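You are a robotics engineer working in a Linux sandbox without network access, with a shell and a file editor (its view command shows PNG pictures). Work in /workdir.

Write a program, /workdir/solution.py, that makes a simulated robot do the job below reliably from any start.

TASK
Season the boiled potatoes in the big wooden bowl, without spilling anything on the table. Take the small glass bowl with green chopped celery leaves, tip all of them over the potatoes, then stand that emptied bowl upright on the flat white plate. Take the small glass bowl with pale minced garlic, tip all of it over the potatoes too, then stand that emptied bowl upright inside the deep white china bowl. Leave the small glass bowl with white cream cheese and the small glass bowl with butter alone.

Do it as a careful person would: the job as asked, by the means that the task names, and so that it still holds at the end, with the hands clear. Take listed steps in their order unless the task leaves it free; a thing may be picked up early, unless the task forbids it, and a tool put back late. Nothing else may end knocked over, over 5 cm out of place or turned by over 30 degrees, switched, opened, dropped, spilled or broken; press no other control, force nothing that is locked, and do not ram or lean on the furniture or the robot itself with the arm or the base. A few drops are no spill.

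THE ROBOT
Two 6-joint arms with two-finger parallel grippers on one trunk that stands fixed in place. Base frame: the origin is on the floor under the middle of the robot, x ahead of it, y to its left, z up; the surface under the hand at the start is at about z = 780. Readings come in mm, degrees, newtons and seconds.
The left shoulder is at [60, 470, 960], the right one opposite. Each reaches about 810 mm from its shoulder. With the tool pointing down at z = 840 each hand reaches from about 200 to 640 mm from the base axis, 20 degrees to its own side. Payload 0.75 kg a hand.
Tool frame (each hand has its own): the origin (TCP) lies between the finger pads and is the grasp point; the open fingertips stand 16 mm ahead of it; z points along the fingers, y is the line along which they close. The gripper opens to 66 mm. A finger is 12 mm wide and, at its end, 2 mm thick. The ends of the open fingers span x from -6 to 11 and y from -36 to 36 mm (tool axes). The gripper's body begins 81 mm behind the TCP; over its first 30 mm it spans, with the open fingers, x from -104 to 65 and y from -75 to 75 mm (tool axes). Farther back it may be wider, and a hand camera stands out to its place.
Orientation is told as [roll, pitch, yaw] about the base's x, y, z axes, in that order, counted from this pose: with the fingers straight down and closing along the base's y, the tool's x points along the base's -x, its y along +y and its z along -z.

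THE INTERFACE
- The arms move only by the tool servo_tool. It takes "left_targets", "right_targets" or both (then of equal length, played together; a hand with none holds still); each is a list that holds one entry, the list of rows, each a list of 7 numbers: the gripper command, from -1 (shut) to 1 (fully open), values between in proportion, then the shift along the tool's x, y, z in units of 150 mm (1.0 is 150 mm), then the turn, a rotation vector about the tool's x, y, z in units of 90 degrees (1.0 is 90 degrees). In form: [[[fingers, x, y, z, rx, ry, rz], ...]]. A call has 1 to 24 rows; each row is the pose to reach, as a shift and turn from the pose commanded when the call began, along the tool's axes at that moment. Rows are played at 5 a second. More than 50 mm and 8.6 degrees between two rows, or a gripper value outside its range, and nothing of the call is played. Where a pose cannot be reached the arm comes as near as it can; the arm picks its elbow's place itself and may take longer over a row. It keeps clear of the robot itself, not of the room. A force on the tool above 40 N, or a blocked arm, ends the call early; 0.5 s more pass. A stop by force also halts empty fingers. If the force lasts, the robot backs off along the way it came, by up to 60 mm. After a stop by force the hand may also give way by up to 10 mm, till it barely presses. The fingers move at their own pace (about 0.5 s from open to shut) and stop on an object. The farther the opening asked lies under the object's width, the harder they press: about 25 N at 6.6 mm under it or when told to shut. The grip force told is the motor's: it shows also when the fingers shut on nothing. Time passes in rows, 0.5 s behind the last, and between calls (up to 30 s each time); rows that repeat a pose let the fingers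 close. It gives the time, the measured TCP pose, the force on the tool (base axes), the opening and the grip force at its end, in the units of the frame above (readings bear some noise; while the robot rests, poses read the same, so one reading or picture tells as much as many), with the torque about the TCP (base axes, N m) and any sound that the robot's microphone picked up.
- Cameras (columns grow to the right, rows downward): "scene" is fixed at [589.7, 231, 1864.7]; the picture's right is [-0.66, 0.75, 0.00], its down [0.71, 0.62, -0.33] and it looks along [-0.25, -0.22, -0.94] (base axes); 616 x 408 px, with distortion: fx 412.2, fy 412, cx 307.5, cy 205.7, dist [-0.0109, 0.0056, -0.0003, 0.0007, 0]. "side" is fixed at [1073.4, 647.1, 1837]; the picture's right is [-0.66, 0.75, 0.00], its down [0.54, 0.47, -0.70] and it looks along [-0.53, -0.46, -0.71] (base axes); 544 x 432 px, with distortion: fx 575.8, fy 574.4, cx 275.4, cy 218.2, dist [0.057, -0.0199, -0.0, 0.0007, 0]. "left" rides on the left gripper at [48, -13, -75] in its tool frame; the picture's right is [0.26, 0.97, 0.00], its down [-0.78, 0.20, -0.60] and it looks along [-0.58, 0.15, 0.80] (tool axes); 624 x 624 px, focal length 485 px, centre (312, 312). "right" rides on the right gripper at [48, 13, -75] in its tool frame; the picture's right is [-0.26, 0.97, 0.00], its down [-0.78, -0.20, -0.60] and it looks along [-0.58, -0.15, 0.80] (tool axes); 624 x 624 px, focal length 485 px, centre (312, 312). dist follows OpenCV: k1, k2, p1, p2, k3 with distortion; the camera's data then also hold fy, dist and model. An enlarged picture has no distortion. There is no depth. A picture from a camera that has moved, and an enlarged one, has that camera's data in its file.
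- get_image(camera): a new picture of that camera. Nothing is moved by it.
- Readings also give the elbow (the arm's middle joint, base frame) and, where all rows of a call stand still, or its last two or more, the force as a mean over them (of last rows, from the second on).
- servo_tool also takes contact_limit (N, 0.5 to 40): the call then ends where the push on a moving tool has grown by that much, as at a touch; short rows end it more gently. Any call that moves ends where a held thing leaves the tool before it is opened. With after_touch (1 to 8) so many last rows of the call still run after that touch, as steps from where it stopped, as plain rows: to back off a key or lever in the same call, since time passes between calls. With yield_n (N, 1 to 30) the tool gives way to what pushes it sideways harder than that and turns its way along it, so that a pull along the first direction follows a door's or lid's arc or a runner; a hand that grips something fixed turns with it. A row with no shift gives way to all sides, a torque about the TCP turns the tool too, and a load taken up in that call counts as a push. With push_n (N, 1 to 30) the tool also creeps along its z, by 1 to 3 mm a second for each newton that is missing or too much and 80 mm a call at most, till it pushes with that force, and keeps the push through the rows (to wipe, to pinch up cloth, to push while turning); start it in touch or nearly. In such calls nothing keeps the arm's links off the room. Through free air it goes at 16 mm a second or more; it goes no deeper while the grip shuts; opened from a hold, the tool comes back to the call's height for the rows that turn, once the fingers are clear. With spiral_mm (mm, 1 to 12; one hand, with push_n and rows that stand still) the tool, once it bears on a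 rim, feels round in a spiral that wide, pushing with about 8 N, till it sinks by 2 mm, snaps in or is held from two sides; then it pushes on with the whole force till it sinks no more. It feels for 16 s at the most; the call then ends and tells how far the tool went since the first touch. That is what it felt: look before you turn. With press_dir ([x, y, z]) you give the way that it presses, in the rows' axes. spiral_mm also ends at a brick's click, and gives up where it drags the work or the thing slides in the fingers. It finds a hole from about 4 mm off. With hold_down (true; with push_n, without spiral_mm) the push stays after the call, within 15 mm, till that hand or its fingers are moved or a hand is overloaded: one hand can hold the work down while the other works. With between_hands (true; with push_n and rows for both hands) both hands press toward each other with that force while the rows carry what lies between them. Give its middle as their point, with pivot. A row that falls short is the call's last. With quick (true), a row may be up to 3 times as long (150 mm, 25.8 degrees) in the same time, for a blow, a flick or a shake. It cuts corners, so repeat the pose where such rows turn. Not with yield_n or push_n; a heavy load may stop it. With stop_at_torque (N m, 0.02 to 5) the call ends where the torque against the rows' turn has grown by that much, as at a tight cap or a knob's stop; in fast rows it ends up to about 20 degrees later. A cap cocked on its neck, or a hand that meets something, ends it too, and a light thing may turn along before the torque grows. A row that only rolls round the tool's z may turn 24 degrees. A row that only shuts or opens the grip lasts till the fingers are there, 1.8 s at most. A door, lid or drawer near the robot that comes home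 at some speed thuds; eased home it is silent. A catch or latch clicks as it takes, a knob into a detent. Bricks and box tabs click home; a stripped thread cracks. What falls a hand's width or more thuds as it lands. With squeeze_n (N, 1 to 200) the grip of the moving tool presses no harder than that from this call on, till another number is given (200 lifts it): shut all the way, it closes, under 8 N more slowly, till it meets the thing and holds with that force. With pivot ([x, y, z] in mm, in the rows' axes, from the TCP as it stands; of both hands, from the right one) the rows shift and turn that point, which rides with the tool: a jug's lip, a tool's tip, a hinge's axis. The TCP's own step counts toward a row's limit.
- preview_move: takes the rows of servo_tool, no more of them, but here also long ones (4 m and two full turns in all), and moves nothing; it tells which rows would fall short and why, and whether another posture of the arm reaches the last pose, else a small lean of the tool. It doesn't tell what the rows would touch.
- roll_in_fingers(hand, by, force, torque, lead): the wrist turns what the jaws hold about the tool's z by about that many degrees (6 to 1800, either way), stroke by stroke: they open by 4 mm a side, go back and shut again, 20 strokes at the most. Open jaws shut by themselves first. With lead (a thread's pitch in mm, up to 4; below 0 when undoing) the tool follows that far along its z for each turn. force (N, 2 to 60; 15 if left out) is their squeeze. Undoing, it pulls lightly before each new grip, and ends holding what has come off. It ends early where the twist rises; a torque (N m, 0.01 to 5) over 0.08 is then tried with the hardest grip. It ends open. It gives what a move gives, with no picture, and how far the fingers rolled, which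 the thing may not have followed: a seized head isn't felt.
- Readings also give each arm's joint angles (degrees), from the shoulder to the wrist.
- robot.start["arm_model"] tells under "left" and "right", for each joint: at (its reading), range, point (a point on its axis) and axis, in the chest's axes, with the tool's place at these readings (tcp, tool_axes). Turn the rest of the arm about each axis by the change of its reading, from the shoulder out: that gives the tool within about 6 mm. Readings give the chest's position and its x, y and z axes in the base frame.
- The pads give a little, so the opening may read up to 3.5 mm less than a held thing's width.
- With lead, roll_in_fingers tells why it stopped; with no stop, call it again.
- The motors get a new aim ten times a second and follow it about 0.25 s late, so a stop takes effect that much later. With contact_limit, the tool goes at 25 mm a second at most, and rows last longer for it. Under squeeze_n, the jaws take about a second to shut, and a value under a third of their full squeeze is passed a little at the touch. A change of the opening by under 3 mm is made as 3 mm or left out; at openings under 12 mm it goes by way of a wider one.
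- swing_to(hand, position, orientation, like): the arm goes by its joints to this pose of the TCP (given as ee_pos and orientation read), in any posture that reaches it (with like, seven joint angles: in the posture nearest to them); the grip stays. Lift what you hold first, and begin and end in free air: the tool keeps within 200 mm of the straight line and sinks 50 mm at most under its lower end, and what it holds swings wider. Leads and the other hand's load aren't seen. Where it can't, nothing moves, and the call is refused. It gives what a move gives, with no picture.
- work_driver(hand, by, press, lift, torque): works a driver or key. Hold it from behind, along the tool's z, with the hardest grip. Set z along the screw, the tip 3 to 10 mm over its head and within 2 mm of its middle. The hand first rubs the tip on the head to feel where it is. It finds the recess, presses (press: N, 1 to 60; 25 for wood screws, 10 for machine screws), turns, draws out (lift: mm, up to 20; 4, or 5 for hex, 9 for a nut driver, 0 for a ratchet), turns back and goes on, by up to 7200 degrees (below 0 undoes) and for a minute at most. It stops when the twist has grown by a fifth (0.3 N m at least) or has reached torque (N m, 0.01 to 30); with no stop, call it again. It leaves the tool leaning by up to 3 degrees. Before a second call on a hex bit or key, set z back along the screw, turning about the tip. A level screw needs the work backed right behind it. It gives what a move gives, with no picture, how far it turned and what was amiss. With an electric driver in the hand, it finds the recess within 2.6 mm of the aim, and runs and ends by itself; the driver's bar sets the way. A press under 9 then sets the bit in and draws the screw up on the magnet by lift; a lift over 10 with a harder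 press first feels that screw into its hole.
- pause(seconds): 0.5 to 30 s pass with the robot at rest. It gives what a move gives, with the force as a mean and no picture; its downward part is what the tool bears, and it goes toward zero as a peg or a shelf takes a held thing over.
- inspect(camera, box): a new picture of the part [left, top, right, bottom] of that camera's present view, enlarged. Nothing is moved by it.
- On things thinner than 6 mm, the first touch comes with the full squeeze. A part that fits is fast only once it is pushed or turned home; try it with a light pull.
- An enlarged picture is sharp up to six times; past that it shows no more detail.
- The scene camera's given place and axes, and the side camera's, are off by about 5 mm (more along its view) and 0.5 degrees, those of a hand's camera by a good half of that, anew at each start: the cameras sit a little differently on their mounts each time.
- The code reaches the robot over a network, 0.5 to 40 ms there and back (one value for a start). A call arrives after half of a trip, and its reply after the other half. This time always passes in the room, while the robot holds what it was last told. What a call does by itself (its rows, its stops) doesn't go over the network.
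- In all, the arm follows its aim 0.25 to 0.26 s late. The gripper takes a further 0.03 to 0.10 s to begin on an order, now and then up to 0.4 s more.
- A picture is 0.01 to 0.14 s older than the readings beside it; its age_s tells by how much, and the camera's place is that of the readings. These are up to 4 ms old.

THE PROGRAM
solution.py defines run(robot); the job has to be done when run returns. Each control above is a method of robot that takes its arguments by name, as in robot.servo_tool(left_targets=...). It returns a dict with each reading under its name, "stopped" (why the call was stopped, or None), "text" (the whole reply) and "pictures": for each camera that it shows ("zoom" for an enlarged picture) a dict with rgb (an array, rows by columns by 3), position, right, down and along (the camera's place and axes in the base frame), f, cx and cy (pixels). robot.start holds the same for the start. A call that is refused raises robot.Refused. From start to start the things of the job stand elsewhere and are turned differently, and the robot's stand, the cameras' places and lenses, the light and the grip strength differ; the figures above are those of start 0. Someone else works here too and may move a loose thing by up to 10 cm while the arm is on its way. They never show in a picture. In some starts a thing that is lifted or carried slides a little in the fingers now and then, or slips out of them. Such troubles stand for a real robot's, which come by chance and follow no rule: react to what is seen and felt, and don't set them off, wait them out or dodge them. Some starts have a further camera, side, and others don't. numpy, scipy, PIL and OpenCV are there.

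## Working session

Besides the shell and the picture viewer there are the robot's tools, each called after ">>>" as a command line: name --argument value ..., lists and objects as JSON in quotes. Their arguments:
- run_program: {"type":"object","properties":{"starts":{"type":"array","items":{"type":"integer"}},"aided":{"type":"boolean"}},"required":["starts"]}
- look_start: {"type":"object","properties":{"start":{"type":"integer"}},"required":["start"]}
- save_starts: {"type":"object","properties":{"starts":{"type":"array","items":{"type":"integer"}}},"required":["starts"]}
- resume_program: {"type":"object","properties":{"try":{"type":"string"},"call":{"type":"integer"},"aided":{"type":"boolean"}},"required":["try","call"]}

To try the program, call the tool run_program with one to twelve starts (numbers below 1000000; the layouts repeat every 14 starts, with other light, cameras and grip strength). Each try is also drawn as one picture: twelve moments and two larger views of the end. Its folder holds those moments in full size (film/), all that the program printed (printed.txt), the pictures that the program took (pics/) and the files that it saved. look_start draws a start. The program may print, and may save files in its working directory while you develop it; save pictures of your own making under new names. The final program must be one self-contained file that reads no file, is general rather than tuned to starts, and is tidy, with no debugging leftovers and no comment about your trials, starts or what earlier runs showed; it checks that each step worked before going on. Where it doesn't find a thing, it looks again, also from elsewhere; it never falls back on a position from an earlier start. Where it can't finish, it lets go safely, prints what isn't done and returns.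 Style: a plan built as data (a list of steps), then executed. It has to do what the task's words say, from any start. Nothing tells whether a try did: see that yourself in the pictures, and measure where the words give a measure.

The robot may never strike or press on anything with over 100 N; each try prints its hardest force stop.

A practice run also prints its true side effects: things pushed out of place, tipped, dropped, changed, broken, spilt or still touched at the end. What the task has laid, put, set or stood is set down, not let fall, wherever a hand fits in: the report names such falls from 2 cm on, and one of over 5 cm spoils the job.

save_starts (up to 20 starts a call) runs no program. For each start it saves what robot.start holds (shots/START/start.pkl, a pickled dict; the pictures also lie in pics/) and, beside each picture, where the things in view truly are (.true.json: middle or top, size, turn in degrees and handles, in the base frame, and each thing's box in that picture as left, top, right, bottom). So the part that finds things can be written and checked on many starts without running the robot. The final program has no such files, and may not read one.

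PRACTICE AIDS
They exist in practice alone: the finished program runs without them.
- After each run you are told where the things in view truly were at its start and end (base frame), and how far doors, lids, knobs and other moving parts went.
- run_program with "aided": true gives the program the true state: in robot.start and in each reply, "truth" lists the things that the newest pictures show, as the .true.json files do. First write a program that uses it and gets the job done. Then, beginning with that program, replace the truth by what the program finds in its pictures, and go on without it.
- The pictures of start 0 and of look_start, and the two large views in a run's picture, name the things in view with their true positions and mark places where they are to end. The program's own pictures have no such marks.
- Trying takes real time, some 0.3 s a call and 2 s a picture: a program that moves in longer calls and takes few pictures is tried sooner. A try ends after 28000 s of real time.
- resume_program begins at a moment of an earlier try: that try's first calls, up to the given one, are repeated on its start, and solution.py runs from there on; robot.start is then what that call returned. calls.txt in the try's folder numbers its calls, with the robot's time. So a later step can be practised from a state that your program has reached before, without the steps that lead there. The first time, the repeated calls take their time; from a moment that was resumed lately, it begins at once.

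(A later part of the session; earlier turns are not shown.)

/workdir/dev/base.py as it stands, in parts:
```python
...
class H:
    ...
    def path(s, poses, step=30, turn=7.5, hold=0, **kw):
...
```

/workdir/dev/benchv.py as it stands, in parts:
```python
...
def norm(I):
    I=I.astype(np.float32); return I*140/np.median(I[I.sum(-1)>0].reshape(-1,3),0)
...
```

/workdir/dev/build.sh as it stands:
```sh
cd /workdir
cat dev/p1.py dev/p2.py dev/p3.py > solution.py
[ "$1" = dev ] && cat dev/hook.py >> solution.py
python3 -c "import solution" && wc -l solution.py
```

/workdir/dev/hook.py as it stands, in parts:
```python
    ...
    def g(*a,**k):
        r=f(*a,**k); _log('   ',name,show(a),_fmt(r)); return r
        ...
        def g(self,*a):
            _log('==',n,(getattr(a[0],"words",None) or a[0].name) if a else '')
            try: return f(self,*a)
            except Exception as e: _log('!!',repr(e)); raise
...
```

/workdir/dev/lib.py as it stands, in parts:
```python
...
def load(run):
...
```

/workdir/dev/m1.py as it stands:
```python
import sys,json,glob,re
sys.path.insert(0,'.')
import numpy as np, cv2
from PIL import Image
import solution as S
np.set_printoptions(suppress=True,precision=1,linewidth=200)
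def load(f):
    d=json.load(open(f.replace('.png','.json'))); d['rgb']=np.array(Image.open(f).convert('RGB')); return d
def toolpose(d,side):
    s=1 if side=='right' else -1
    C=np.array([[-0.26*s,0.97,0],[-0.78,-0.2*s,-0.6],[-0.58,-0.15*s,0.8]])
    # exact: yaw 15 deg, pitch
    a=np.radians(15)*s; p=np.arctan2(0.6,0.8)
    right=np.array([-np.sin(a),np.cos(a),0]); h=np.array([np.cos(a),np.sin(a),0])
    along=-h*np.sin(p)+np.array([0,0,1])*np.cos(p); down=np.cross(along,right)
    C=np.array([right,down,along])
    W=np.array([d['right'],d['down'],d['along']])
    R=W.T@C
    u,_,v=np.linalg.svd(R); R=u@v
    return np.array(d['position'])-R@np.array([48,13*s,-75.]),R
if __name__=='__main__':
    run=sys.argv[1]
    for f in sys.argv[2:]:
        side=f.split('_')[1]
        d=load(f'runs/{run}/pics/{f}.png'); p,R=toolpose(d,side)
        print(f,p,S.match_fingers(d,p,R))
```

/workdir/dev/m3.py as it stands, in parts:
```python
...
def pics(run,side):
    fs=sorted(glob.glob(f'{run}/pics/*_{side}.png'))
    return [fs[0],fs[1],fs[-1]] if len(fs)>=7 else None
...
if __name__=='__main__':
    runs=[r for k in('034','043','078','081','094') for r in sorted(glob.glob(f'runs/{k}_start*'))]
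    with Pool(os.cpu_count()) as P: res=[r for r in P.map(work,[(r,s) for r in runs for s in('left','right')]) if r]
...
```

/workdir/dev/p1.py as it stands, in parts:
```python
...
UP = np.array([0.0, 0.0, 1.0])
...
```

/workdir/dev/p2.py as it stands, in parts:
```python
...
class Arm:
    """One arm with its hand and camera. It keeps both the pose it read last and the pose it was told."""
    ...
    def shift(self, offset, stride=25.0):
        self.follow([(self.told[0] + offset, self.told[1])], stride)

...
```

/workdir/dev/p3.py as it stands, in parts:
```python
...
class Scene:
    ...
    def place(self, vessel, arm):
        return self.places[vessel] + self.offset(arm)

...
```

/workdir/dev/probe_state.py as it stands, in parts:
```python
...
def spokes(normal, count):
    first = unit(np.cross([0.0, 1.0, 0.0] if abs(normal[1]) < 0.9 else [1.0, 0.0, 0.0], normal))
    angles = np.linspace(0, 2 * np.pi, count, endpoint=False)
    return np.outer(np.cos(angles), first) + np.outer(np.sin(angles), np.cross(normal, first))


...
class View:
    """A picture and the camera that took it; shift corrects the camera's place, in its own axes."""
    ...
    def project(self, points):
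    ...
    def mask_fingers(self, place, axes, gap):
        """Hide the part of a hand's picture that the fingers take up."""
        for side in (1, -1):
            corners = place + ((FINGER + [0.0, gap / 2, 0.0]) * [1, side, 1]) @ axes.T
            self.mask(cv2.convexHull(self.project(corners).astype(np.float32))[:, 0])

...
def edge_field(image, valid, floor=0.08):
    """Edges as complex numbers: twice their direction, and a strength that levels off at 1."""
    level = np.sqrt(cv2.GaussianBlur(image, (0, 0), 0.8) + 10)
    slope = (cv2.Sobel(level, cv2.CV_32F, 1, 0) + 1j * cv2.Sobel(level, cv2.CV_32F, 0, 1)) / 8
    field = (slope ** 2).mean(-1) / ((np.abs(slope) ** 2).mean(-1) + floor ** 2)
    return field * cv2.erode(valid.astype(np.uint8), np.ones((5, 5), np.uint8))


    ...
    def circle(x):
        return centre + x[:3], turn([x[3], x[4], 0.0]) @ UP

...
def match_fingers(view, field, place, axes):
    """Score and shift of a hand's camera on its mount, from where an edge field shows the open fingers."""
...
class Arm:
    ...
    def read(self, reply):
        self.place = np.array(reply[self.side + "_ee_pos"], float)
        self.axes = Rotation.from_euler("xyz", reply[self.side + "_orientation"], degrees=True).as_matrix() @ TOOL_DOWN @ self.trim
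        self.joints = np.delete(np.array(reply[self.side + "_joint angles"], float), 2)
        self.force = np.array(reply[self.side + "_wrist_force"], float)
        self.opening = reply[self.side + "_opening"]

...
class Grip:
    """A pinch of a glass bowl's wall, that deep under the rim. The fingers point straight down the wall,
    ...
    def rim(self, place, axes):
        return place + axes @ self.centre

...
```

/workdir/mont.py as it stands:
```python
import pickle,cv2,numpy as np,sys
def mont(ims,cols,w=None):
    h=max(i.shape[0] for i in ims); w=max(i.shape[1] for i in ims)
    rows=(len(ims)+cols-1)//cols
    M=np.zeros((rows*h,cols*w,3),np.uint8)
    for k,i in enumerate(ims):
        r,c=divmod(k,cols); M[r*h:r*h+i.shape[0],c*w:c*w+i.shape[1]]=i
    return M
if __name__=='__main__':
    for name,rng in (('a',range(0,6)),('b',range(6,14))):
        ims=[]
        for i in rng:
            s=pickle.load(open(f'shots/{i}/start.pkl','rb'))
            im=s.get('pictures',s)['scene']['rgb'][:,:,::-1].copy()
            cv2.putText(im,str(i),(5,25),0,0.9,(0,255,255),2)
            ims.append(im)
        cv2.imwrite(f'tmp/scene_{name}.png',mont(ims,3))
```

View /workdir/tmp/a.png

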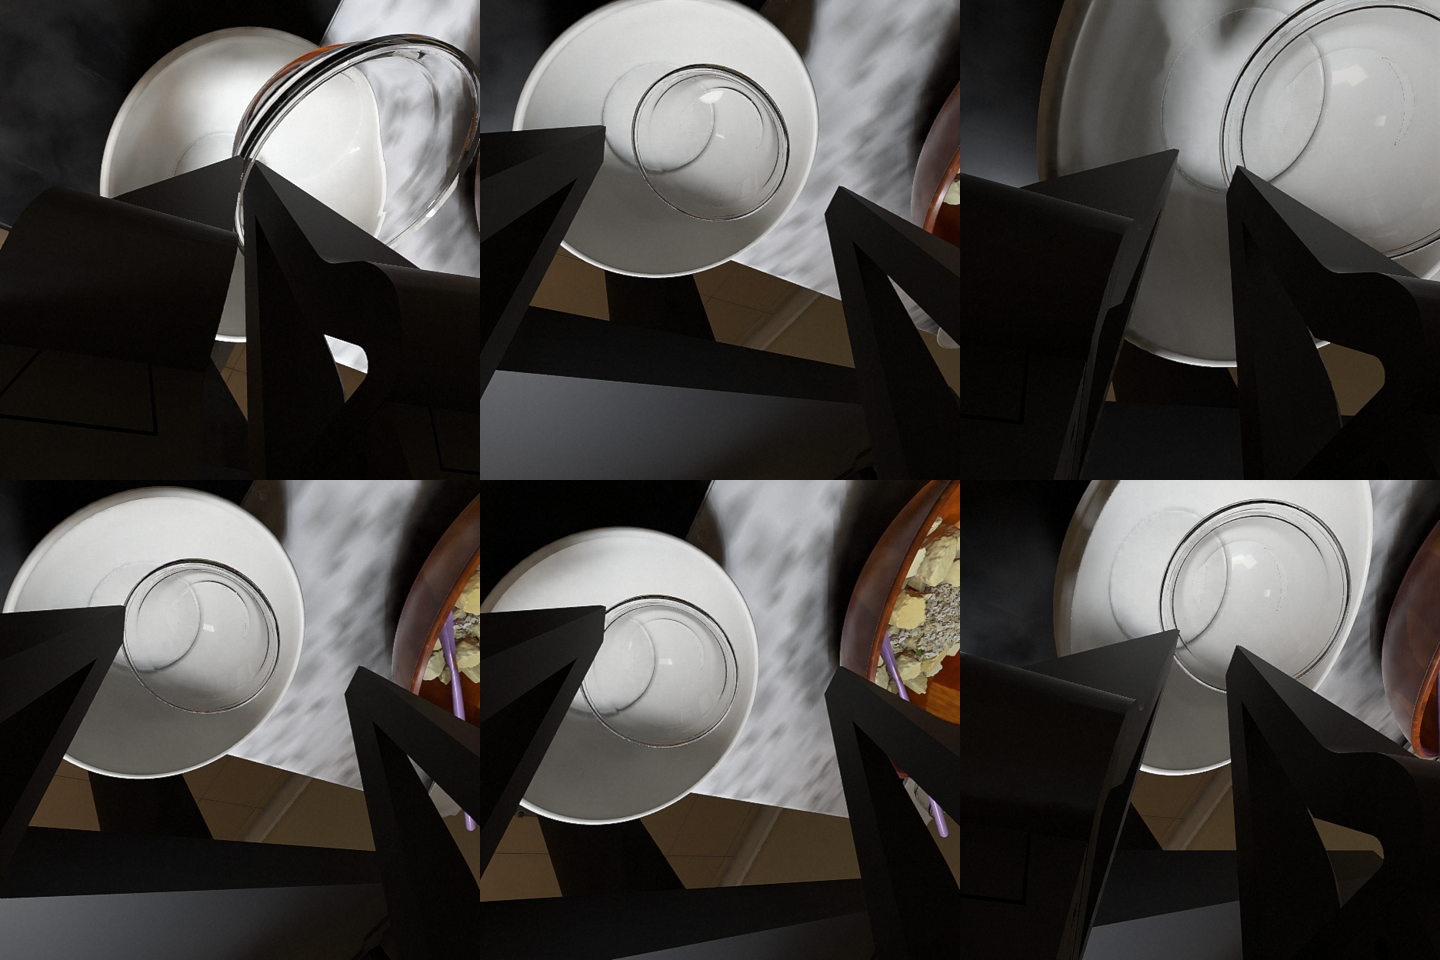

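>>> resume_program --try "097_start140" --call 81 --aided true

```text
start 140: the program ran to its end; ended at 154 s after 2 calls; force stops 0; side effects: garlic bowl is still touched; picture: runs/105_start140/film.png
truly, at the start (base frame, mm): small glass bowl middle [550.0, -230.0, 801.0], turned -90.0 degrees; wooden bowl middle [530.0, 0.0, 822.0], turned -90.0 degrees; side plate middle [388.0, -296.0, 790.0], turned 93.0 degrees; small glass bowl middle [541.0, 316.0, 801.0], turned -7.0 degrees; serving dish middle [371.0, 265.0, 814.0], turned 61.0 degrees; serving spoon middle [434.0, -4.0, 845.0], turned -134.0 degrees; potato piece middle [487.0, -59.0, 800.0], turned -90.0 degrees; potato piece middle [481.0, -2.0, 815.0], turned -97.0 degrees; potato piece middle [457.0, 11.0, 798.0], turned -89.0 degrees; potato piece middle [473.0, -19.0, 798.0], turned -93.0 degrees; potato piece middle [509.0, -40.0, 814.0], turned -89.0 degrees; potato piece middle [504.0, -75.0, 801.0], turned -92.0 degrees; potato piece middle [520.0, 45.0, 814.0], turned -86.0 degrees; potato piece middle [494.0, -38.0, 794.0], turned -98.0 degrees; potato piece middle [531.0, -61.0, 814.0], turned -83.0 degrees; potato piece middle [498.0, -21.0, 794.0], turned -89.0 degrees
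truly, at the end (base frame, mm): small glass bowl middle [381.0, -285.0, 807.0], turned -64.0 degrees; wooden bowl middle [530.0, 0.0, 822.0], turned -90.0 degrees; side plate middle [388.0, -296.0, 790.0], turned 93.0 degrees; small glass bowl middle [381.0, 252.0, 813.0], turned -34.0 degrees; serving dish middle [372.0, 263.0, 814.0], turned 62.0 degrees; potato piece middle [551.0, 69.0, 803.0], turned -93.0 degrees; potato piece middle [520.0, 45.0, 814.0], turned -86.0 degrees; potato piece middle [457.0, 11.0, 798.0], turned -88.0 degrees; serving spoon middle [435.0, -4.0, 845.0], turned -134.0 degrees; potato piece middle [502.0, 24.0, 797.0], turned -91.0 degrees; potato piece middle [547.0, 47.0, 791.0], turned -104.0 degrees; potato piece middle [582.0, 70.0, 805.0], turned -91.0 degrees; potato piece middle [481.0, -2.0, 814.0], turned -98.0 degrees; potato piece middle [569.0, 48.0, 816.0], turned -81.0 degrees; potato piece middle [534.0, 22.0, 808.0], turned -97.0 degrees; potato piece middle [513.0, 0.0, 811.0], turned -85.0 degrees
truly, parts that move: kitchen scale tare button slides from 0 (shut) to 2 (open) mm: -0 at the start, -0 to -0 on the way, -0 at the end
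PROBE [361.5 290.3 847.1] gap 2.5 F [1.4 1.2 9. ] in tool [ 1.  35.2 41.2] [381.0, 252.0, 814.0] 3 [([372.0, 263.0, 814.0], 0)]
```

>>> resume_program --try "097_start140" --call 89 --aided true

```text
start 140: the program ran to its end; ended at 161 s after 2 calls; force stops 0; side effects: garlic bowl tipped; garlic bowl is still touched; serving dish is still touched; picture: runs/106_start140/film.png
truly, at the start (base frame, mm): small glass bowl middle [550.0, -230.0, 801.0], turned -90.0 degrees; wooden bowl middle [530.0, 0.0, 822.0], turned -90.0 degrees; side plate middle [388.0, -296.0, 790.0], turned 93.0 degrees; small glass bowl middle [541.0, 316.0, 801.0], turned -7.0 degrees; serving dish middle [371.0, 265.0, 814.0], turned 61.0 degrees; serving spoon middle [434.0, -4.0, 845.0], turned -134.0 degrees; potato piece middle [487.0, -59.0, 800.0], turned -90.0 degrees; potato piece middle [481.0, -2.0, 815.0], turned -97.0 degrees; potato piece middle [457.0, 11.0, 798.0], turned -89.0 degrees; potato piece middle [473.0, -19.0, 798.0], turned -93.0 degrees; potato piece middle [509.0, -40.0, 814.0], turned -89.0 degrees; potato piece middle [504.0, -75.0, 801.0], turned -92.0 degrees; potato piece middle [520.0, 45.0, 814.0], turned -86.0 degrees; potato piece middle [494.0, -38.0, 794.0], turned -98.0 degrees; potato piece middle [531.0, -61.0, 814.0], turned -83.0 degrees; potato piece middle [498.0, -21.0, 794.0], turned -89.0 degrees
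truly, at the end (base frame, mm): small glass bowl middle [381.0, -285.0, 807.0], turned -64.0 degrees; wooden bowl middle [530.0, 0.0, 822.0], turned -90.0 degrees; side plate middle [388.0, -296.0, 790.0], turned 93.0 degrees; small glass bowl middle [383.0, 249.0, 819.0], turned -24.0 degrees; serving dish middle [374.0, 259.0, 814.0], turned 63.0 degrees; potato piece middle [551.0, 69.0, 803.0], turned -93.0 degrees; potato piece middle [520.0, 45.0, 814.0], turned -86.0 degrees; potato piece middle [457.0, 11.0, 798.0], turned -88.0 degrees; potato piece middle [502.0, 24.0, 797.0], turned -91.0 degrees; serving spoon middle [435.0, -4.0, 845.0], turned -134.0 degrees; potato piece middle [547.0, 47.0, 791.0], turned -104.0 degrees; potato piece middle [582.0, 70.0, 805.0], turned -91.0 degrees; potato piece middle [481.0, -2.0, 814.0], turned -98.0 degrees; potato piece middle [569.0, 48.0, 816.0], turned -81.0 degrees; potato piece middle [580.0, 47.0, 796.0], turned -91.0 degrees; potato piece middle [472.0, -20.0, 798.0], turned -92.0 degrees
PROBE [363.4 288.9 817.5] gap 5.0 F [ 2.6 -0.4 11.7] in tool [-0.8 43.7  8.3] [383.0, 249.0, 819.0] 45 [([374.0, 259.0, 814.0], 0)]
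```

```bash
cd /workdir && cat dev/p1.py dev/p2.py dev/p3.py > solution.py && cat >> solution.py <<'E'


def run(robot):
    import time
    np.set_printoptions(suppress=True,precision=1)
    arm=Arm(robot,'left'); arm.gap=0.0
    out=[]
    def rep():
        r=robot.get_image(camera='left'); G=[t for t in r['truth'] if t['name']=='small glass bowl']
        tr=min(G,key=lambda t:np.linalg.norm(t['centre']-arm.place))
        out.append('h%.0f z%.1f'%(arm.place[2],((np.array(tr['centre'])-arm.place)@arm.axes)[2]))
    rep()
    try:
        arm.shift(45*UP,45); rep()
        for k in range(14):
            time.sleep(0.2); rep()
        for k in range(3):
            arm.shift(25*UP); rep()
    except Setback as e: out.append('OUT')
    print(' | '.join(out))
E
```

```text
(no output)
```

>>> resume_program --try "097_start142" --call 66 --aided true

```text
start 142: the program ran to its end; ended at 118 s after 23 calls; force stops 0; side effects: garlic bowl is still touched; picture: runs/107_start142/film.png
truly, at the start (base frame, mm): small glass bowl middle [550.0, -230.0, 801.0], turned -90.0 degrees; wooden bowl middle [530.0, 0.0, 822.0], turned -90.0 degrees; side plate middle [372.0, -261.0, 790.0], turned -89.0 degrees; small glass bowl middle [543.0, 277.0, 801.0], turned -84.0 degrees; serving dish middle [358.0, 255.0, 814.0], turned 161.0 degrees; serving spoon middle [434.0, -4.0, 845.0], turned -134.0 degrees; potato piece middle [457.0, 11.0, 798.0], turned -89.0 degrees; potato piece middle [481.0, -2.0, 815.0], turned -97.0 degrees; potato piece middle [471.0, 25.0, 795.0], turned -89.0 degrees; potato piece middle [487.0, -59.0, 800.0], turned -90.0 degrees; potato piece middle [473.0, -19.0, 798.0], turned -93.0 degrees; potato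 piece middle [520.0, 45.0, 814.0], turned -86.0 degrees; potato piece middle [482.0, 5.0, 796.0], turned -92.0 degrees; potato piece middle [509.0, -40.0, 814.0], turned -89.0 degrees; potato piece middle [502.0, 24.0, 797.0], turned -91.0 degrees; potato piece middle [504.0, -75.0, 801.0], turned -92.0 degrees
truly, at the end (base frame, mm): small glass bowl middle [380.0, -268.0, 807.0], turned -62.0 degrees; wooden bowl middle [530.0, 0.0, 822.0], turned -90.0 degrees; side plate middle [372.0, -261.0, 790.0], turned -90.0 degrees; small glass bowl middle [540.0, 277.0, 900.0], turned -86.0 degrees; serving dish middle [358.0, 255.0, 814.0], turned 161.0 degrees; potato piece middle [551.0, 69.0, 803.0], turned -92.0 degrees; measuring jug middle [696.0, 166.0, 833.0], turned -65.0 degrees; potato piece middle [582.0, 70.0, 805.0], turned -91.0 degrees; potato piece middle [520.0, 45.0, 814.0], turned -86.0 degrees; potato piece middle [569.0, 48.0, 817.0], turned -81.0 degrees; potato piece middle [528.0, 42.0, 796.0], turned -89.0 degrees; potato piece middle [547.0, 47.0, 791.0], turned -104.0 degrees; potato piece middle [579.0, 47.0, 796.0], turned -92.0 degrees; potato piece middle [534.0, 22.0, 809.0], turned -97.0 degrees; potato piece middle [502.0, 24.0, 797.0], turned -91.0 degrees; potato piece middle [471.0, 25.0, 795.0], turned -89.0 degrees
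h809 z18.3 | h834 z18.2 | h834 z18.1 | h834 z18.1 | h834 z18.1 | h834 z17.1 | h834 z17.3 | h834 z17.3 | h834 z17.3 | h834 z17.3 | h834 z16.4 | h834 z16.5 | h834 z16.5 | h834 z16.5 | h834 z16.5 | h834 z16.5 | h860 z18.1 | h884 z18.6 | h908 z18.0
```

```bash
cd /workdir && cat dev/lib.py | head -60; ls runs/*/pics.pkl | wc -l; ls runs/*/pics.pkl | sed 's/_start.*//' | uniq -c | tr '\n' ' '
```

```text
import pickle,time,glob,sys,json,types
sys.path.insert(0,'/workdir')
exec(open('/workdir/dev/p1.py').read()+open('/workdir/dev/p2.py').read())
from mont import mont
np.set_printoptions(suppress=True,linewidth=200,precision=1)
import re
def load(run):
    D={}
    L=open(f'/workdir/runs/{run}/log.txt').read().split('\n')
    sh={s:np.array([float(x) for x in re.search(r'\[(.*)\]',l).group(1).split()]) for s,l in zip(('right','left'),L[:2])}
    for n,cam,p,png,rep,truth in pickle.load(open(f'/workdir/runs/{run}/pics.pkl','rb')):
        p=dict(p,rgb=cv2.imdecode(png,1)); o=types.SimpleNamespace(n=n,cam=cam,pic=p,rep=rep,truth=truth,shift=sh.get(cam,np.zeros(3)))
        if cam in sh:
            o.place=np.array(rep[cam+'_ee_pos']); o.axes=Rotation.from_euler('xyz',rep[cam+'_orientation'],degrees=True).as_matrix()@TOOL_DOWN; o.gap=rep[cam+'_opening']; o.sense=1 if cam=='right' else -1
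        D[n]=o
    return D
def draw(im,v,c,ax,r,col=(0,255,0)):
    for u in v.project(c+r*spokes(ax,90)): cv2.circle(im,tuple(int(x) for x in np.clip(u,-5,2000)),1,col,-1)
def bgr(o): return np.ascontiguousarray(o.pic['rgb'][:,:,::-1])
135
      1 runs/005       1 runs/006       6 runs/007       4 runs/013       3 runs/016       8 runs/017       8 runs/026      12 runs/034       1 runs/035       1 runs/036       1 runs/037       1 runs/038       1 runs/039       1 runs/040       1 runs/041       1 runs/042       5 runs/044       2 runs/053       3 runs/054       3 runs/055       4 runs/060       4 runs/061      12 runs/062       4 runs/063       8 runs/064       6 runs/065       6 runs/066      12 runs/077       1 runs/079       6 runs/080       3 runs/092       3 runs/093       1 runs/095       1 runs/096 
```

```bash
cd /workdir && cat > dev/s1.py <<'E'
exec(open('/workdir/dev/lib.py').read())
import os
DS=[]
for f in sorted(glob.glob('/workdir/runs/*/pics.pkl')):
    run=f.split('/')[-2]
    if int(run[:3])<13: continue
    try: D=load(run)
    except Exception as e: continue
    seq={'left':[],'right':[]}
    for n,o in D.items():
        if o.cam in seq and 1<o.gap<5 and o.truth:
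            G=[t for t in o.truth if t['name']=='small glass bowl']
            if not G: continue
            tr=min(G,key=lambda t:np.linalg.norm(t['centre']-o.place))
            c=(np.array(tr['centre'])-o.place)@o.axes
            seq[o.cam].append((n,o.rep['clock'],c,tr['tilt'],o.place[2]))
    for s,q in seq.items():
        if len(q)>=2:
            DS.append((run,s,q))
            d=np.array([x[2]-q[0][2] for x in q])
            if np.abs(d[:,2]).max()>3.5: print(run,s,' | '.join('t%.0f %s'%(x[1]-q[0][1],','.join('%.0f'%v for v in e)) for x,e in zip(q,d)))
print(len(DS), 'full',sum(q[-1][1]-q[0][1]>25 for _,_,q in DS))
pickle.dump(DS,open('/workdir/tmp/s1.pkl','wb'))
E
time python3 dev/s1.py
```

```text
013_start20 right t0 0,0,0 | t22 1,-1,3 | t26 1,-3,2 | t28 2,-4,2 | t35 4,-6,3 | t41 0,-4,2 | t47 3,-6,4 | t52 1,-3,2 | t58 5,-7,5 | t64 2,-4,5 | t70 5,-7,7 | t76 3,-4,5 | t82 5,-6,7 | t88 3,-3,5
013_start25 left t0 0,0,0 | t2 -1,0,-1 | t9 -3,-0,0 | t30 2,-1,3 | t35 4,-0,7 | t37 5,-0,7
013_start25 right t0 0,0,0 | t2 -0,-1,0 | t9 0,-1,1 | t30 2,-2,2 | t34 2,-0,3 | t36 2,0,4 | t42 0,2,2 | t48 2,0,4 | t50 2,1,3 | t56 2,2,2 | t62 3,-0,4 | t64 2,0,5
013_start26 right t0 0,0,0 | t2 2,0,0 | t14 4,1,1 | t36 5,1,3 | t41 -1,1,2 | t43 -0,0,2 | t49 -0,-0,2 | t54 0,1,2 | t56 -0,0,3 | t62 1,0,3 | t68 1,2,4 | t70 1,0,4 | t75 1,0,7 | t81 0,1,14 | t83 0,0,13 | t89 -1,1,17 | t94 -1,2,17 | t96 -1,1,17 | t102 -4,3,24 | t107 -6,5,29 | t109 -6,3,29
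013_start27 left t0 0,0,0 | t2 -1,-0,0 | t8 -2,-3,3 | t29 1,-3,8 | t34 3,1,7 | t37 4,2,6
013_start27 right t0 0,0,0 | t2 0,-0,-0 | t8 -1,1,0 | t30 3,0,2 | t35 5,-1,3 | t37 6,-1,4
016_start25 left t0 0,0,0 | t5 -2,-0,-3 | t10 -1,0,1 | t50 2,1,-3 | t55 -0,-0,-5 | t59 1,1,0 | t100 2,1,-4 | t105 -1,-0,-5 | t132 2,-4,1
016_start25 right t0 0,0,0 | t5 -1,-2,4 | t9 -0,-0,6 | t50 -0,-0,-1 | t55 0,-1,0 | t59 0,-0,1 | t100 -0,1,-3 | t105 -1,-1,-2 | t130 -4,1,-2
016_start26 left t0 0,0,0 | t5 4,-0,11 | t9 1,-1,11 | t50 -1,-0,-1 | t55 2,-0,0 | t82 3,7,-2
016_start27 left t0 0,0,0 | t4 -0,-2,1 | t32 -1,-1,9
016_start27 right t0 0,0,0 | t5 -1,1,1 | t30 4,4,17
017_start28 right t0 0,0,0 | t4 1,3,-2 | t48 -0,0,1 | t52 0,4,3 | t95 1,-0,-0 | t99 2,3,-3 | t126 7,2,1 | t165 -2,-4,-1 | t197 10,2,4 | t204 10,2,11
017_start29 left t0 0,0,0 | t5 1,5,4 | t49 -1,-1,2 | t54 1,5,7 | t98 1,0,1 | t103 2,5,5 | t130 -2,8,-4
017_start29 right t0 0,0,0 | t4 4,3,2 | t99 0,-0,-1 | t104 4,2,1 | t146 1,-0,-2 | t151 4,2,5 | t177 8,-1,15 | t184 8,-0,21
017_start31 left t0 0,0,0 | t4 3,0,6 | t48 -1,-1,3 | t53 2,1,5 | t97 -0,0,1 | t102 2,-0,6 | t129 2,4,6
017_start31 right t0 0,0,0 | t4 -5,-0,7 | t46 -0,0,0 | t50 -5,-0,-1 | t93 -1,-0,1 | t97 -4,-1,-2 | t124 -4,5,10
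017_start32 left t0 0,0,0 | t5 5,-2,3 | t50 -1,1,2 | t56 4,-2,5 | t102 -1,0,0 | t107 4,-3,4 | t135 6,1,0
017_start33 left t0 0,0,0 | t6 0,5,0 | t49 1,0,4 | t56 1,5,3 | t102 2,3,-0 | t107 0,4,3 | t135 -1,-1,5
017_start33 right t0 0,0,0 | t5 2,-3,6 | t49 0,2,-1 | t53 2,-2,2 | t97 -1,2,-0 | t102 1,-2,2 | t128 -5,-6,-4
017_start35 right t0 0,0,0 | t4 6,-0,5 | t48 -1,0,1 | t52 6,-0,6 | t96 -1,1,-2 | t100 6,-0,3 | t125 1,-10,-9
026_start20 right t0 0,0,0 | t4 0,2,1 | t30 3,2,8 | t72 -1,1,-0 | t102 2,2,2
026_start25 left t0 0,0,0 | t5 -3,-1,0 | t32 1,-5,15
026_start26 right t0 0,0,0 | t4 7,-1,5 | t31 3,-7,8
026_start27 right t0 0,0,0 | t4 -0,1,1 | t30 1,2,10
026_start28 left t0 0,0,0 | t5 -0,0,1 | t32 -1,-1,13
026_start28 right t0 0,0,0 | t4 -0,3,3 | t32 8,3,7
026_start29 left t0 0,0,0 | t4 0,5,6 | t32 -3,10,-3
026_start29 right t0 0,0,0 | t4 4,2,1 | t32 9,-0,9
026_start31 left t0 0,0,0 | t5 3,1,6 | t32 1,4,0 | t106 2,4,-1
026_start31 right t0 0,0,0 | t4 -5,-0,-1 | t31 -3,4,16
026_start35 right t0 0,0,0 | t4 8,-0,5 | t30 3,-10,-7 | t71 0,0,-3 | t102 3,-10,-9
036_start21 right t0 0,0,0 | t4 6,-0,4 | t30 2,-10,-8
037_start22 left t0 0,0,0 | t41 1,0,-1 | t46 -4,-0,-8 | t72 1,-10,5 | t115 -5,2,-5 | t146 -1,-10,9
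037_start22 right t0 0,0,0 | t44 1,0,-0 | t49 -3,2,-4 | t74 4,6,5
038_start35 right t0 0,0,0 | t4 7,-1,5 | t30 3,-10,-7
053_start54 right t0 0,0,0 | t17 -2,0,-4 | t34 -0,1,4 | t52 -1,-1,-1 | t70 -1,0,1 | t84 -1,-0,-0 | t101 -2,-0,-4 | t118 0,0,2 | t134 -2,0,-2 | t151 -0,0,2 | t168 -1,1,0 | t186 -1,-1,-2 | t202 0,1,2 | t219 -0,-0,-1 | t235 -1,1,2 | t250 -1,0,-1 | t267 -3,-0,-2 | t284 -0,1,1 | t303 -1,0,-2 | t318 -1,1,2 | t334 0,1,-0
054_start50 right t0 0,0,0 | t14 3,-1,3 | t44 1,-0,1 | t58 -2,-0,-2 | t72 -1,0,1 | t85 3,-1,4 | t108 1,-0,2 | t122 1,1,-0 | t136 1,1,1 | t150 4,-1,3
054_start54 right t0 0,0,0 | t15 -2,-1,-8 | t30 4,2,-0 | t46 2,0,-1 | t61 5,0,-0 | t76 -2,1,-2 | t92 -1,0,-5 | t107 6,1,-1 | t123 -0,0,-3 | t138 3,2,-1 | t152 3,1,-1 | t167 0,0,-4
054_start59 right t0 0,0,0 | t14 2,-1,2 | t37 2,0,2 | t51 5,-1,-4 | t66 3,-0,-0 | t80 0,-0,4 | t109 2,0,2 | t123 1,-0,-0 | t137 2,-0,-0 | t151 -0,-1,3
060_start50 right t0 0,0,0 | t1 1,0,-2 | t3 1,-1,-11 | t5 1,-0,-10 | t5 1,-0,-10
060_start52 right t0 0,0,0 | t1 -0,-1,-7 | t5 -2,-1,-15 | t5 -2,-1,-15
060_start54 right t0 0,0,0 | t1 2,-1,-5 | t5 1,-1,-14 | t5 1,-1,-14
060_start59 right t0 0,0,0 | t1 0,-1,-8 | t3 1,0,-15 | t5 0,-0,-14 | t5 0,-0,-14
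061_start50 right t0 0,0,0 | t1 1,-1,-2 | t3 2,-1,-13 | t5 0,-1,-12 | t5 0,-1,-12
061_start52 right t0 0,0,0 | t1 0,-1,-6 | t3 0,-2,-20 | t5 0,-0,-17 | t5 0,-0,-17
061_start54 right t0 0,0,0 | t1 1,-1,-3 | t5 -1,-0,-13 | t5 -1,-0,-13
061_start55 right t0 0,0,0 | t1 1,-0,-4 | t2 0,-2,-20 | t4 0,-1,-16 | t4 0,-1,-16
062_start49 right t0 0,0,0 | t4 6,0,4 | t30 2,-10,-7
062_start50 left t0 0,0,0 | t4 -3,-1,-7 | t30 1,-10,7
062_start50 right t0 0,0,0 | t5 -3,2,-4 | t30 5,6,5
062_start51 right t0 0,0,0 | t4 3,4,6 | t31 6,0,5
062_start52 right t0 0,0,0 | t5 5,2,5 | t31 7,-4,14
062_start53 left t0 0,0,0 | t5 -2,-1,-2 | t31 0,-5,3 | t38 -0,-4,4
062_start54 left t0 0,0,0 | t4 4,-3,9 | t56 0,-2,-2 | t60 5,-3,1 | t87 3,4,-6
062_start56 left t0 0,0,0 | t5 -0,-1,3 | t32 -0,-3,5
062_start56 right t0 0,0,0 | t5 1,4,4 | t32 6,3,9
062_start57 left t0 0,0,0 | t5 1,5,6 | t32 -7,-0,-3
062_start57 right t0 0,0,0 | t5 3,3,5 | t32 6,0,5
062_start58 right t0 0,0,0 | t4 -0,-1,2 | t32 2,-0,8
062_start59 left t0 0,0,0 | t5 2,-1,10 | t31 -1,3,4
062_start59 right t0 0,0,0 | t5 -5,0,1 | t31 -3,6,6
063_start50 right t0 0,0,0 | t1 1,-0,-1 | t3 1,-1,-10 | t5 -0,-1,-8 | t5 -0,-1,-8
063_start52 right t0 0,0,0 | t1 0,-0,-4 | t3 1,-1,-13 | t5 0,-1,-11 | t5 0,-1,-11
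063_start54 right t0 0,0,0 | t2 -0,-1,-6 | t5 -1,-1,-11 | t5 -1,-1,-11
063_start55 right t0 0,0,0 | t1 1,-0,-2 | t2 1,-1,-12 | t4 -0,-1,-10 | t4 -0,-1,-10
064_start53 left t0 0,0,0 | t5 -1,-1,-2 | t32 1,-5,3 | t75 -0,0,-8 | t106 1,-5,1
064_start59 left t0 0,0,0 | t5 2,1,4 | t32 -0,5,-1 | t74 -1,1,-5 | t106 1,5,3
064_start59 right t0 0,0,0 | t5 -4,-2,0 | t32 -2,4,10
064_start60 right t0 0,0,0 | t4 3,-2,5 | t31 9,-4,15
064_start61 left t0 0,0,0 | t6 1,4,3 | t34 -0,-2,9 | t71 -0,2,-3 | t105 -1,-2,10
064_start61 right t0 0,0,0 | t4 3,-3,5 | t31 -4,-7,-2
064_start62 left t0 0,0,0 | t5 1,-2,-0 | t32 4,-3,1 | t77 0,2,-4 | t109 4,-2,3
064_start62 right t0 0,0,0 | t4 -1,3,3 | t30 3,2,6
064_start63 left t0 0,0,0 | t5 -2,3,-2 | t30 -6,1,10 | t72 0,2,-1 | t101 -6,1,6
064_start63 right t0 0,0,0 | t4 5,1,10 | t30 1,-9,8
064_start64 left t0 0,0,0 | t4 -4,-1,-6 | t31 -0,-10,7 | t74 -5,1,-6 | t106 -1,-10,7
064_start64 right t0 0,0,0 | t4 -4,2,-2 | t29 5,6,7
064_start65 left t0 0,0,0 | t5 4,-3,0 | t32 6,-0,-0 | t77 2,1,-5 | t108 7,-0,-1
064_start65 right t0 0,0,0 | t5 2,4,6 | t32 6,-1,3
065_start60 right t0 0,0,0 | t4 3,-1,8 | t51 -1,-0,7 | t56 2,-2,9 | t82 4,-4,9
065_start66 left t0 0,0,0 | t5 -2,2,2 | t30 -3,1,5 | t73 -1,2,-3 | t103 -3,1,2
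065_start66 right t0 0,0,0 | t4 4,3,4 | t30 8,-4,7
065_start67 left t0 0,0,0 | t5 -2,-1,-2 | t31 0,-4,3 | t77 -1,0,-7 | t108 -0,-5,2
065_start68 left t0 0,0,0 | t4 4,0,2 | t30 2,7,-6 | t73 0,2,-8 | t104 2,6,-6
065_start71 left t0 0,0,0 | t5 0,5,4 | t32 -4,9,-6 | t72 -5,-0,-8 | t105 -7,1,6
065_start71 right t0 0,0,0 | t4 3,4,4 | t31 6,1,5
065_start74 left t0 0,0,0 | t6 5,-3,8 | t33 9,9,2 | t109 10,8,6
066_start60 left t0 0,0,0 | t6 7,-4,9 | t33 11,8,8 | t107 12,8,1
066_start60 right t0 0,0,0 | t4 2,-1,2 | t31 1,-3,9
066_start70 left t0 0,0,0 | t5 -2,-0,-1 | t32 -1,-2,1 | t75 -1,1,-5 | t107 -2,-2,1
066_start75 left t0 0,0,0 | t6 1,4,6 | t34 0,-2,8 | t70 1,-0,-5 | t104 -2,-2,13
066_start75 right t0 0,0,0 | t4 3,-4,4 | t31 -3,-8,1
066_start77 left t0 0,0,0 | t5 -1,3,3 | t30 -7,0,4 | t74 -1,2,-3 | t104 -5,1,13
066_start77 right t0 0,0,0 | t4 6,0,6 | t30 3,-9,-2
066_start82 left t0 0,0,0 | t4 3,0,2 | t31 1,6,-5 | t76 -0,1,-6 | t107 4,6,2
066_start82 right t0 0,0,0 | t4 7,-0,5 | t31 3,-7,9
066_start88 left t0 0,0,0 | t6 5,-3,3 | t33 6,9,-4 | t77 7,5,-6 | t109 7,9,-4
077_start46 left t0 0,0,0 | t7 4,-3,3 | t38 6,10,-4
077_start53 left t0 0,0,0 | t7 -2,-0,-2 | t37 -0,-5,4
077_start59 left t0 0,0,0 | t6 3,-0,7 | t36 0,4,2
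077_start59 right t0 0,0,0 | t7 -4,-1,8 | t53 1,-0,6 | t60 -3,-0,4 | t90 -4,5,15
077_start60 left t0 0,0,0 | t7 7,-4,3 | t38 10,9,4
077_start60 right t0 0,0,0 | t7 4,-1,3 | t37 3,-4,9
077_start82 right t0 0,0,0 | t6 6,-0,4 | t36 2,-6,-3
077_start90 left t0 0,0,0 | t8 -0,-3,-1 | t38 6,-3,9
077_start90 right t0 0,0,0 | t7 -1,2,6 | t36 3,1,11
077_start91 right t0 0,0,0 | t6 6,1,8 | t34 2,-9,2
077_start92 left t0 0,0,0 | t6 -6,-1,-8 | t36 -1,-10,6
077_start92 right t0 0,0,0 | t7 -4,1,-3 | t35 3,5,6
077_start93 left t0 0,0,0 | t6 3,-2,3 | t35 7,1,7
077_start93 right t0 0,0,0 | t7 3,3,5 | t37 5,-2,4
077_start94 right t0 0,0,0 | t6 5,3,8 | t35 6,-3,2
077_start95 left t0 0,0,0 | t7 -2,-1,-2 | t36 0,-5,4
079_start105 right t0 0,0,0 | t9 7,3,10
080_start104 right t0 0,0,0 | t7 -0,2,1 | t35 3,1,4
080_start105 right t0 0,0,0 | t5 7,2,8 | t34 3,-9,-4
080_start106 left t0 0,0,0 | t7 -5,-2,-7 | t37 -1,-10,11
080_start106 right t0 0,0,0 | t7 -5,2,-3 | t36 4,7,16
080_start108 left t0 0,0,0 | t8 -2,1,-0 | t37 -1,0,6
080_start108 right t0 0,0,0 | t7 4,2,5 | t36 11,-5,6
080_start111 right t0 0,0,0 | t7 -1,2,3 | t36 2,3,6
092_start113 right t0 0,0,0 | t6 3,3,1 | t37 5,1,6
092_start118 right t0 0,0,0 | t7 -1,2,1 | t36 3,2,4
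092_start122 right t0 0,0,0 | t7 5,2,4 | t36 5,-5,-1
093_start113 left t0 0,0,0 | t7 2,5,6 | t38 -7,1,-3 | t76 -5,-0,-5 | t115 -7,1,-1
093_start113 right t0 0,0,0 | t8 3,3,1 | t38 5,1,13 | t79 -1,-1,-2 | t116 8,1,15
093_start122 right t0 0,0,0 | t7 5,2,3 | t36 6,-6,-3 | t80 -1,-1,-3 | t83 6,-5,-5
095_start127 left t0 0,0,0 | t7 2,5,4 | t37 -4,9,-4
095_start127 right t0 0,0,0 | t6 4,3,3 | t37 5,1,5
193 full 174
real	0m45.269s
user	0m42.090s
sys	0m1.606s
```

```bash
cd /workdir && sh dev/build.sh && cat > dev/h1.py <<'E'
import sys,os,pickle; sys.path.insert(0,'dev')
from m1 import *
from multiprocessing import Pool
def work(a):
    run,side=a; fs=sorted(glob.glob(f'{run}/pics/*_{side}.png'))
    if len(fs)<7 and not len(fs)==5: return None
    D=[load(f) for f in fs[:2]]; p,R=toolpose(D[0],side)
    F=sum(S.edge_field(S.View(d).rgb,np.ones((624,624),bool),0.1) for d in D)/2
    return run,side,S.match_fingers(S.View(D[0]),F,p,R)[1],fs[4:7]
if __name__=='__main__':
    runs=[r for k in('078','081','094','097') for r in sorted(glob.glob(f'runs/{k}_start*'))]
    with Pool(2) as P: res=[r for r in P.map(work,[(r,s) for r in runs for s in('left','right')]) if r]
    pickle.dump(res,open('tmp/h1.pkl','wb')); print(len(res))
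E
python3 dev/h1.py && cat > dev/h2.py <<'E'
import sys,os,pickle; sys.path.insert(0,'dev')
from m1 import *
from mont import mont
res=pickle.load(open('tmp/h1.pkl','rb')); ims=[]
for run,side,sh,fs in res:
    if '097' not in run or len(fs)<3: continue
    d=load(fs[2]); p,R=toolpose(d,side); v=S.View(d,sh); g=S.Grip(1 if side=='right' else -1,8.5)
    im=(255*(d['rgb'][:,:,::-1]/255.)**0.8).astype(np.uint8).copy()
    for u in v.project(g.rim(p,R)+S.GLASS_RADIUS*S.spokes(R@g.axis,70)): cv2.circle(im,tuple(int(x) for x in np.clip(u,-5,2000)),2,(0,0,255),-1)
    im=im[:420,240:] if side=='left' else im[:420,:384][:,::-1]
    im=cv2.resize(im,None,fx=.66,fy=.66,interpolation=cv2.INTER_AREA); cv2.putText(im,run[-3:]+side[0],(5,270),0,0.6,(0,255,255),2); ims.append(im)
cv2.imwrite('tmp/a.png',mont(ims,6))
E
python3 dev/h2.py
```

```text
1141 solution.py
96
```

View /workdir/tmp/a.png

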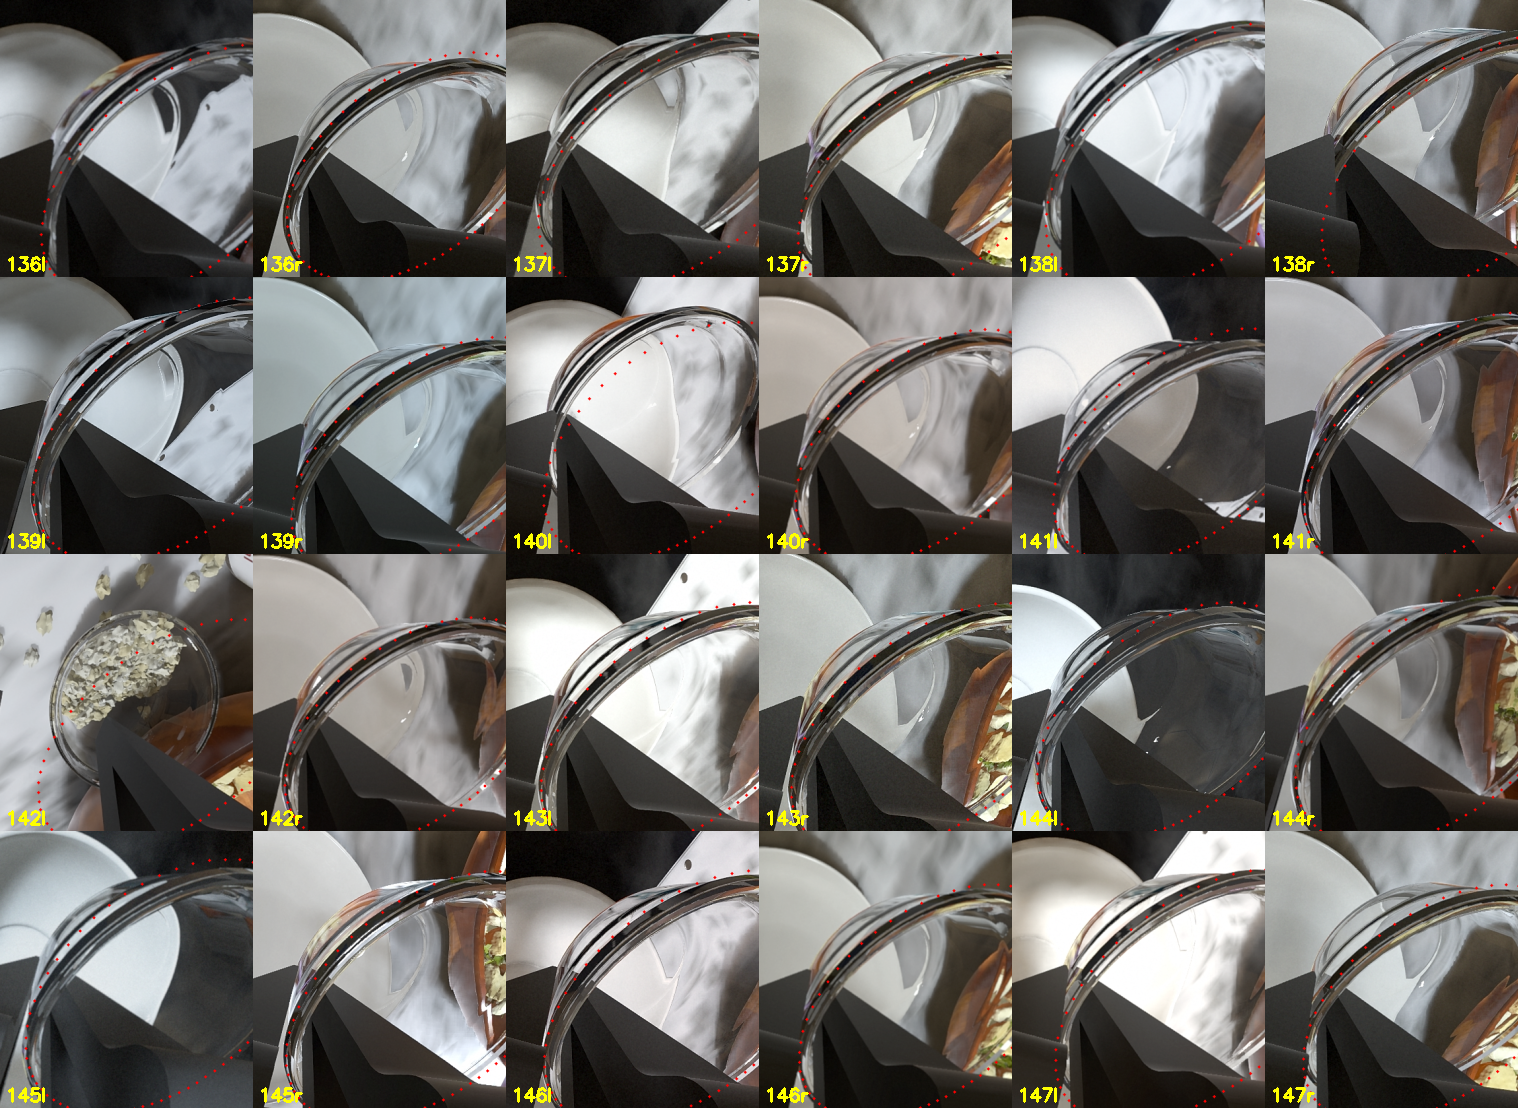

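```bash
cd /workdir && cat > dev/h3.py <<'E'
import sys,os,pickle; sys.path.insert(0,'dev')
from m1 import *
from mont import mont
from itertools import product
from multiprocessing import Pool
turn,spokes,UP=S.turn,S.spokes,S.UP
def fit(v,p,R,sense,blur=5.0,floor=0.15,rad=42.3):
    g=S.Grip(sense,0.0)
    field=S.edge_field(v.rgb,v.masked==0,floor)
    field=cv2.GaussianBlur(field.real,(0,0),blur)+1j*cv2.GaussianBlur(field.imag,(0,0),blur)
    ring=g.centre+rad*spokes(g.axis,120)
    best=[]
    for depth,pv,sag,yaw in product(range(-16,17,1),range(-12,13,3),(-3,0,3,6),(-4,0,4)):
        T=turn([-sense*sag,pv,yaw])
        pts=(ring-S.PAD)@T.T+S.PAD-[0,0,depth]
        uv=v.project(p+pts@R.T); run=np.roll(uv,-1,0)-np.roll(uv,1,0)
        ij=np.clip(np.rint(uv).astype(int),0,v.size-1)
        ok=(ij==np.rint(uv)).all(1)&(v.masked[ij[:,1],ij[:,0]]==0)
        a=(-field[ij[:,1],ij[:,0]]*np.exp(-2j*np.arctan2(run[:,1],run[:,0]))).real
        best.append((a[ok].sum()/(ok.sum()+10)-0.0002*(pv**2+sag**2+yaw**2),depth,pv,sag,yaw,ok.sum()))
    b=max(best); T=turn([-sense*b[3],b[2],b[4]])
    return b,v.project(p+((ring-S.PAD)@T.T+S.PAD-[0,0,b[1]])@R.T)
def work(a):
    run,side,sh,fs=a; out=[]
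    for f in fs:
        d=load(f); p,R=toolpose(d,side); v=S.View(d,sh); v.mask_fingers(p,R,2.8)
        out.append(fit(v,p,R,1 if side=='right' else -1))
    return out
if __name__=='__main__':
    res=[r for r in pickle.load(open('tmp/h1.pkl','rb')) if len(r[3])==3 and not ('127' in r[0] or '142' in r[0]) or r[1]=='right']
    with Pool(2) as P: out=P.map(work,res)
    pickle.dump((res,out),open('tmp/h3.pkl','wb'))
    for side in('left','right'):
        print(side,' '.join('%s:%s'%(r[0][-3:],'/'.join('%d'%o[0][1] for o in O)) for r,O in zip(res,out) if r[1]==side))
        A=np.array([[o[0] for o in O] for r,O in zip(res,out) if r[1]==side]); A[...,0]*=100
        print(np.percentile(A,[0,50,100],axis=0).transpose(1,2,0).reshape(3,-1))
E
time python3 dev/h3.py
```

```text
left 100:6/-3/10 101:-2/-1/10 102:0/0/0 103:0/0/5 104:2/3/11 105:2/-2/11 106:2/-1/6 107:1/-7/1 108:-15/-1/-1 109:2/-1/0 110:10/6/8 111:5/1/13 112:1/1/11 113:14/3/12 114:2/0/11 115:-2/-8/6 116:-6/-6/-1 117:8/5/9 118:2/1/12 119:2/-1/10 120:2/10/12 121:1/-1/11 122:8/0/6 123:1/-2/-1 124:3/2/14 125:-11/3/12 126:-1/-1/13 128:2/10/12 129:-5/-8/-10 130:0/-3/4 131:6/-4/10 132:1/0/10 133:1/-1/12 134:3/-4/2 135:-1/0/9 136:-11/4/4 137:6/-3/2 138:1/-5/6 139:12/-1/11 140:2/0/-14 141:2/11/12 143:0/5/12 144:3/1/10 145:7/-2/16 146:3/-3/10 147:0/-2/4
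[[ 38.7  45.3  51.9 -15.    2.   14.   -9.   -3.   12.   -3.   -3.    3.   -4.    0.    4.   22.   30.   44. ]
 [ 38.3  42.9  47.9  -8.   -1.   11.   -6.    0.    3.   -3.   -3.    3.    0.    4.    4.   25.   31.   38. ]
 [ 37.9  48.8  55.4 -14.   10.   16.   -9.    0.    3.   -3.    3.    6.   -4.    0.    4.   19.   28.   68. ]]
right 100:14/13/15 101:9/-1/9 102:16/2/16 103:14/-2/15 104:14/6/14 105:14/-6/11 106:15/4/6 107:-7/0/16 108:14/4/11 109:-12/5/12 110:13/7/8 111:12/-3/16 112:-9/3/11 113:9/3/-13 114:11/9/11 115:12/7/9 116:16/14/10 117:9/10/7 118:14/8/7 119:11/3/4 120:-12/5/6 121:12/8/9 122:15/10/11 123:16/8/8 124:13/12/12 125:16/10/11 126:13/10/12 127:14/8/6 128:15/14/16 129:10/10/10 130:16/13/15 131:10/4/10 132:12/3/0 133:16/10/10 134:-14/5/4 135:11/12/11 136:4/10/6 137:9/11/3 138:9/-10/0 139:9/9/11 140:10/1/12 141:5/5/11 142:12/13/12 143:2/10/9 144:14/8/10 145:10/8/10 146:15/16/4 147:16/4/7
[[ 39.4  43.9  52.  -14.   12.   16.  -12.   -3.   12.   -3.    0.    3.   -4.    0.    0.   17.   26.   44. ]
 [ 45.1  48.4  54.  -10.    8.   16.   -6.    0.    6.   -3.    3.    6.   -4.   -4.    0.   18.   30.   37. ]
 [  8.9  48.7  55.7 -13.   10.   16.  -12.    0.   12.   -3.    3.    6.   -4.    0.    4.   12.   29.   63. ]]
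real	1m27.227s
user	2m47.122s
sys	0m1.464s
```

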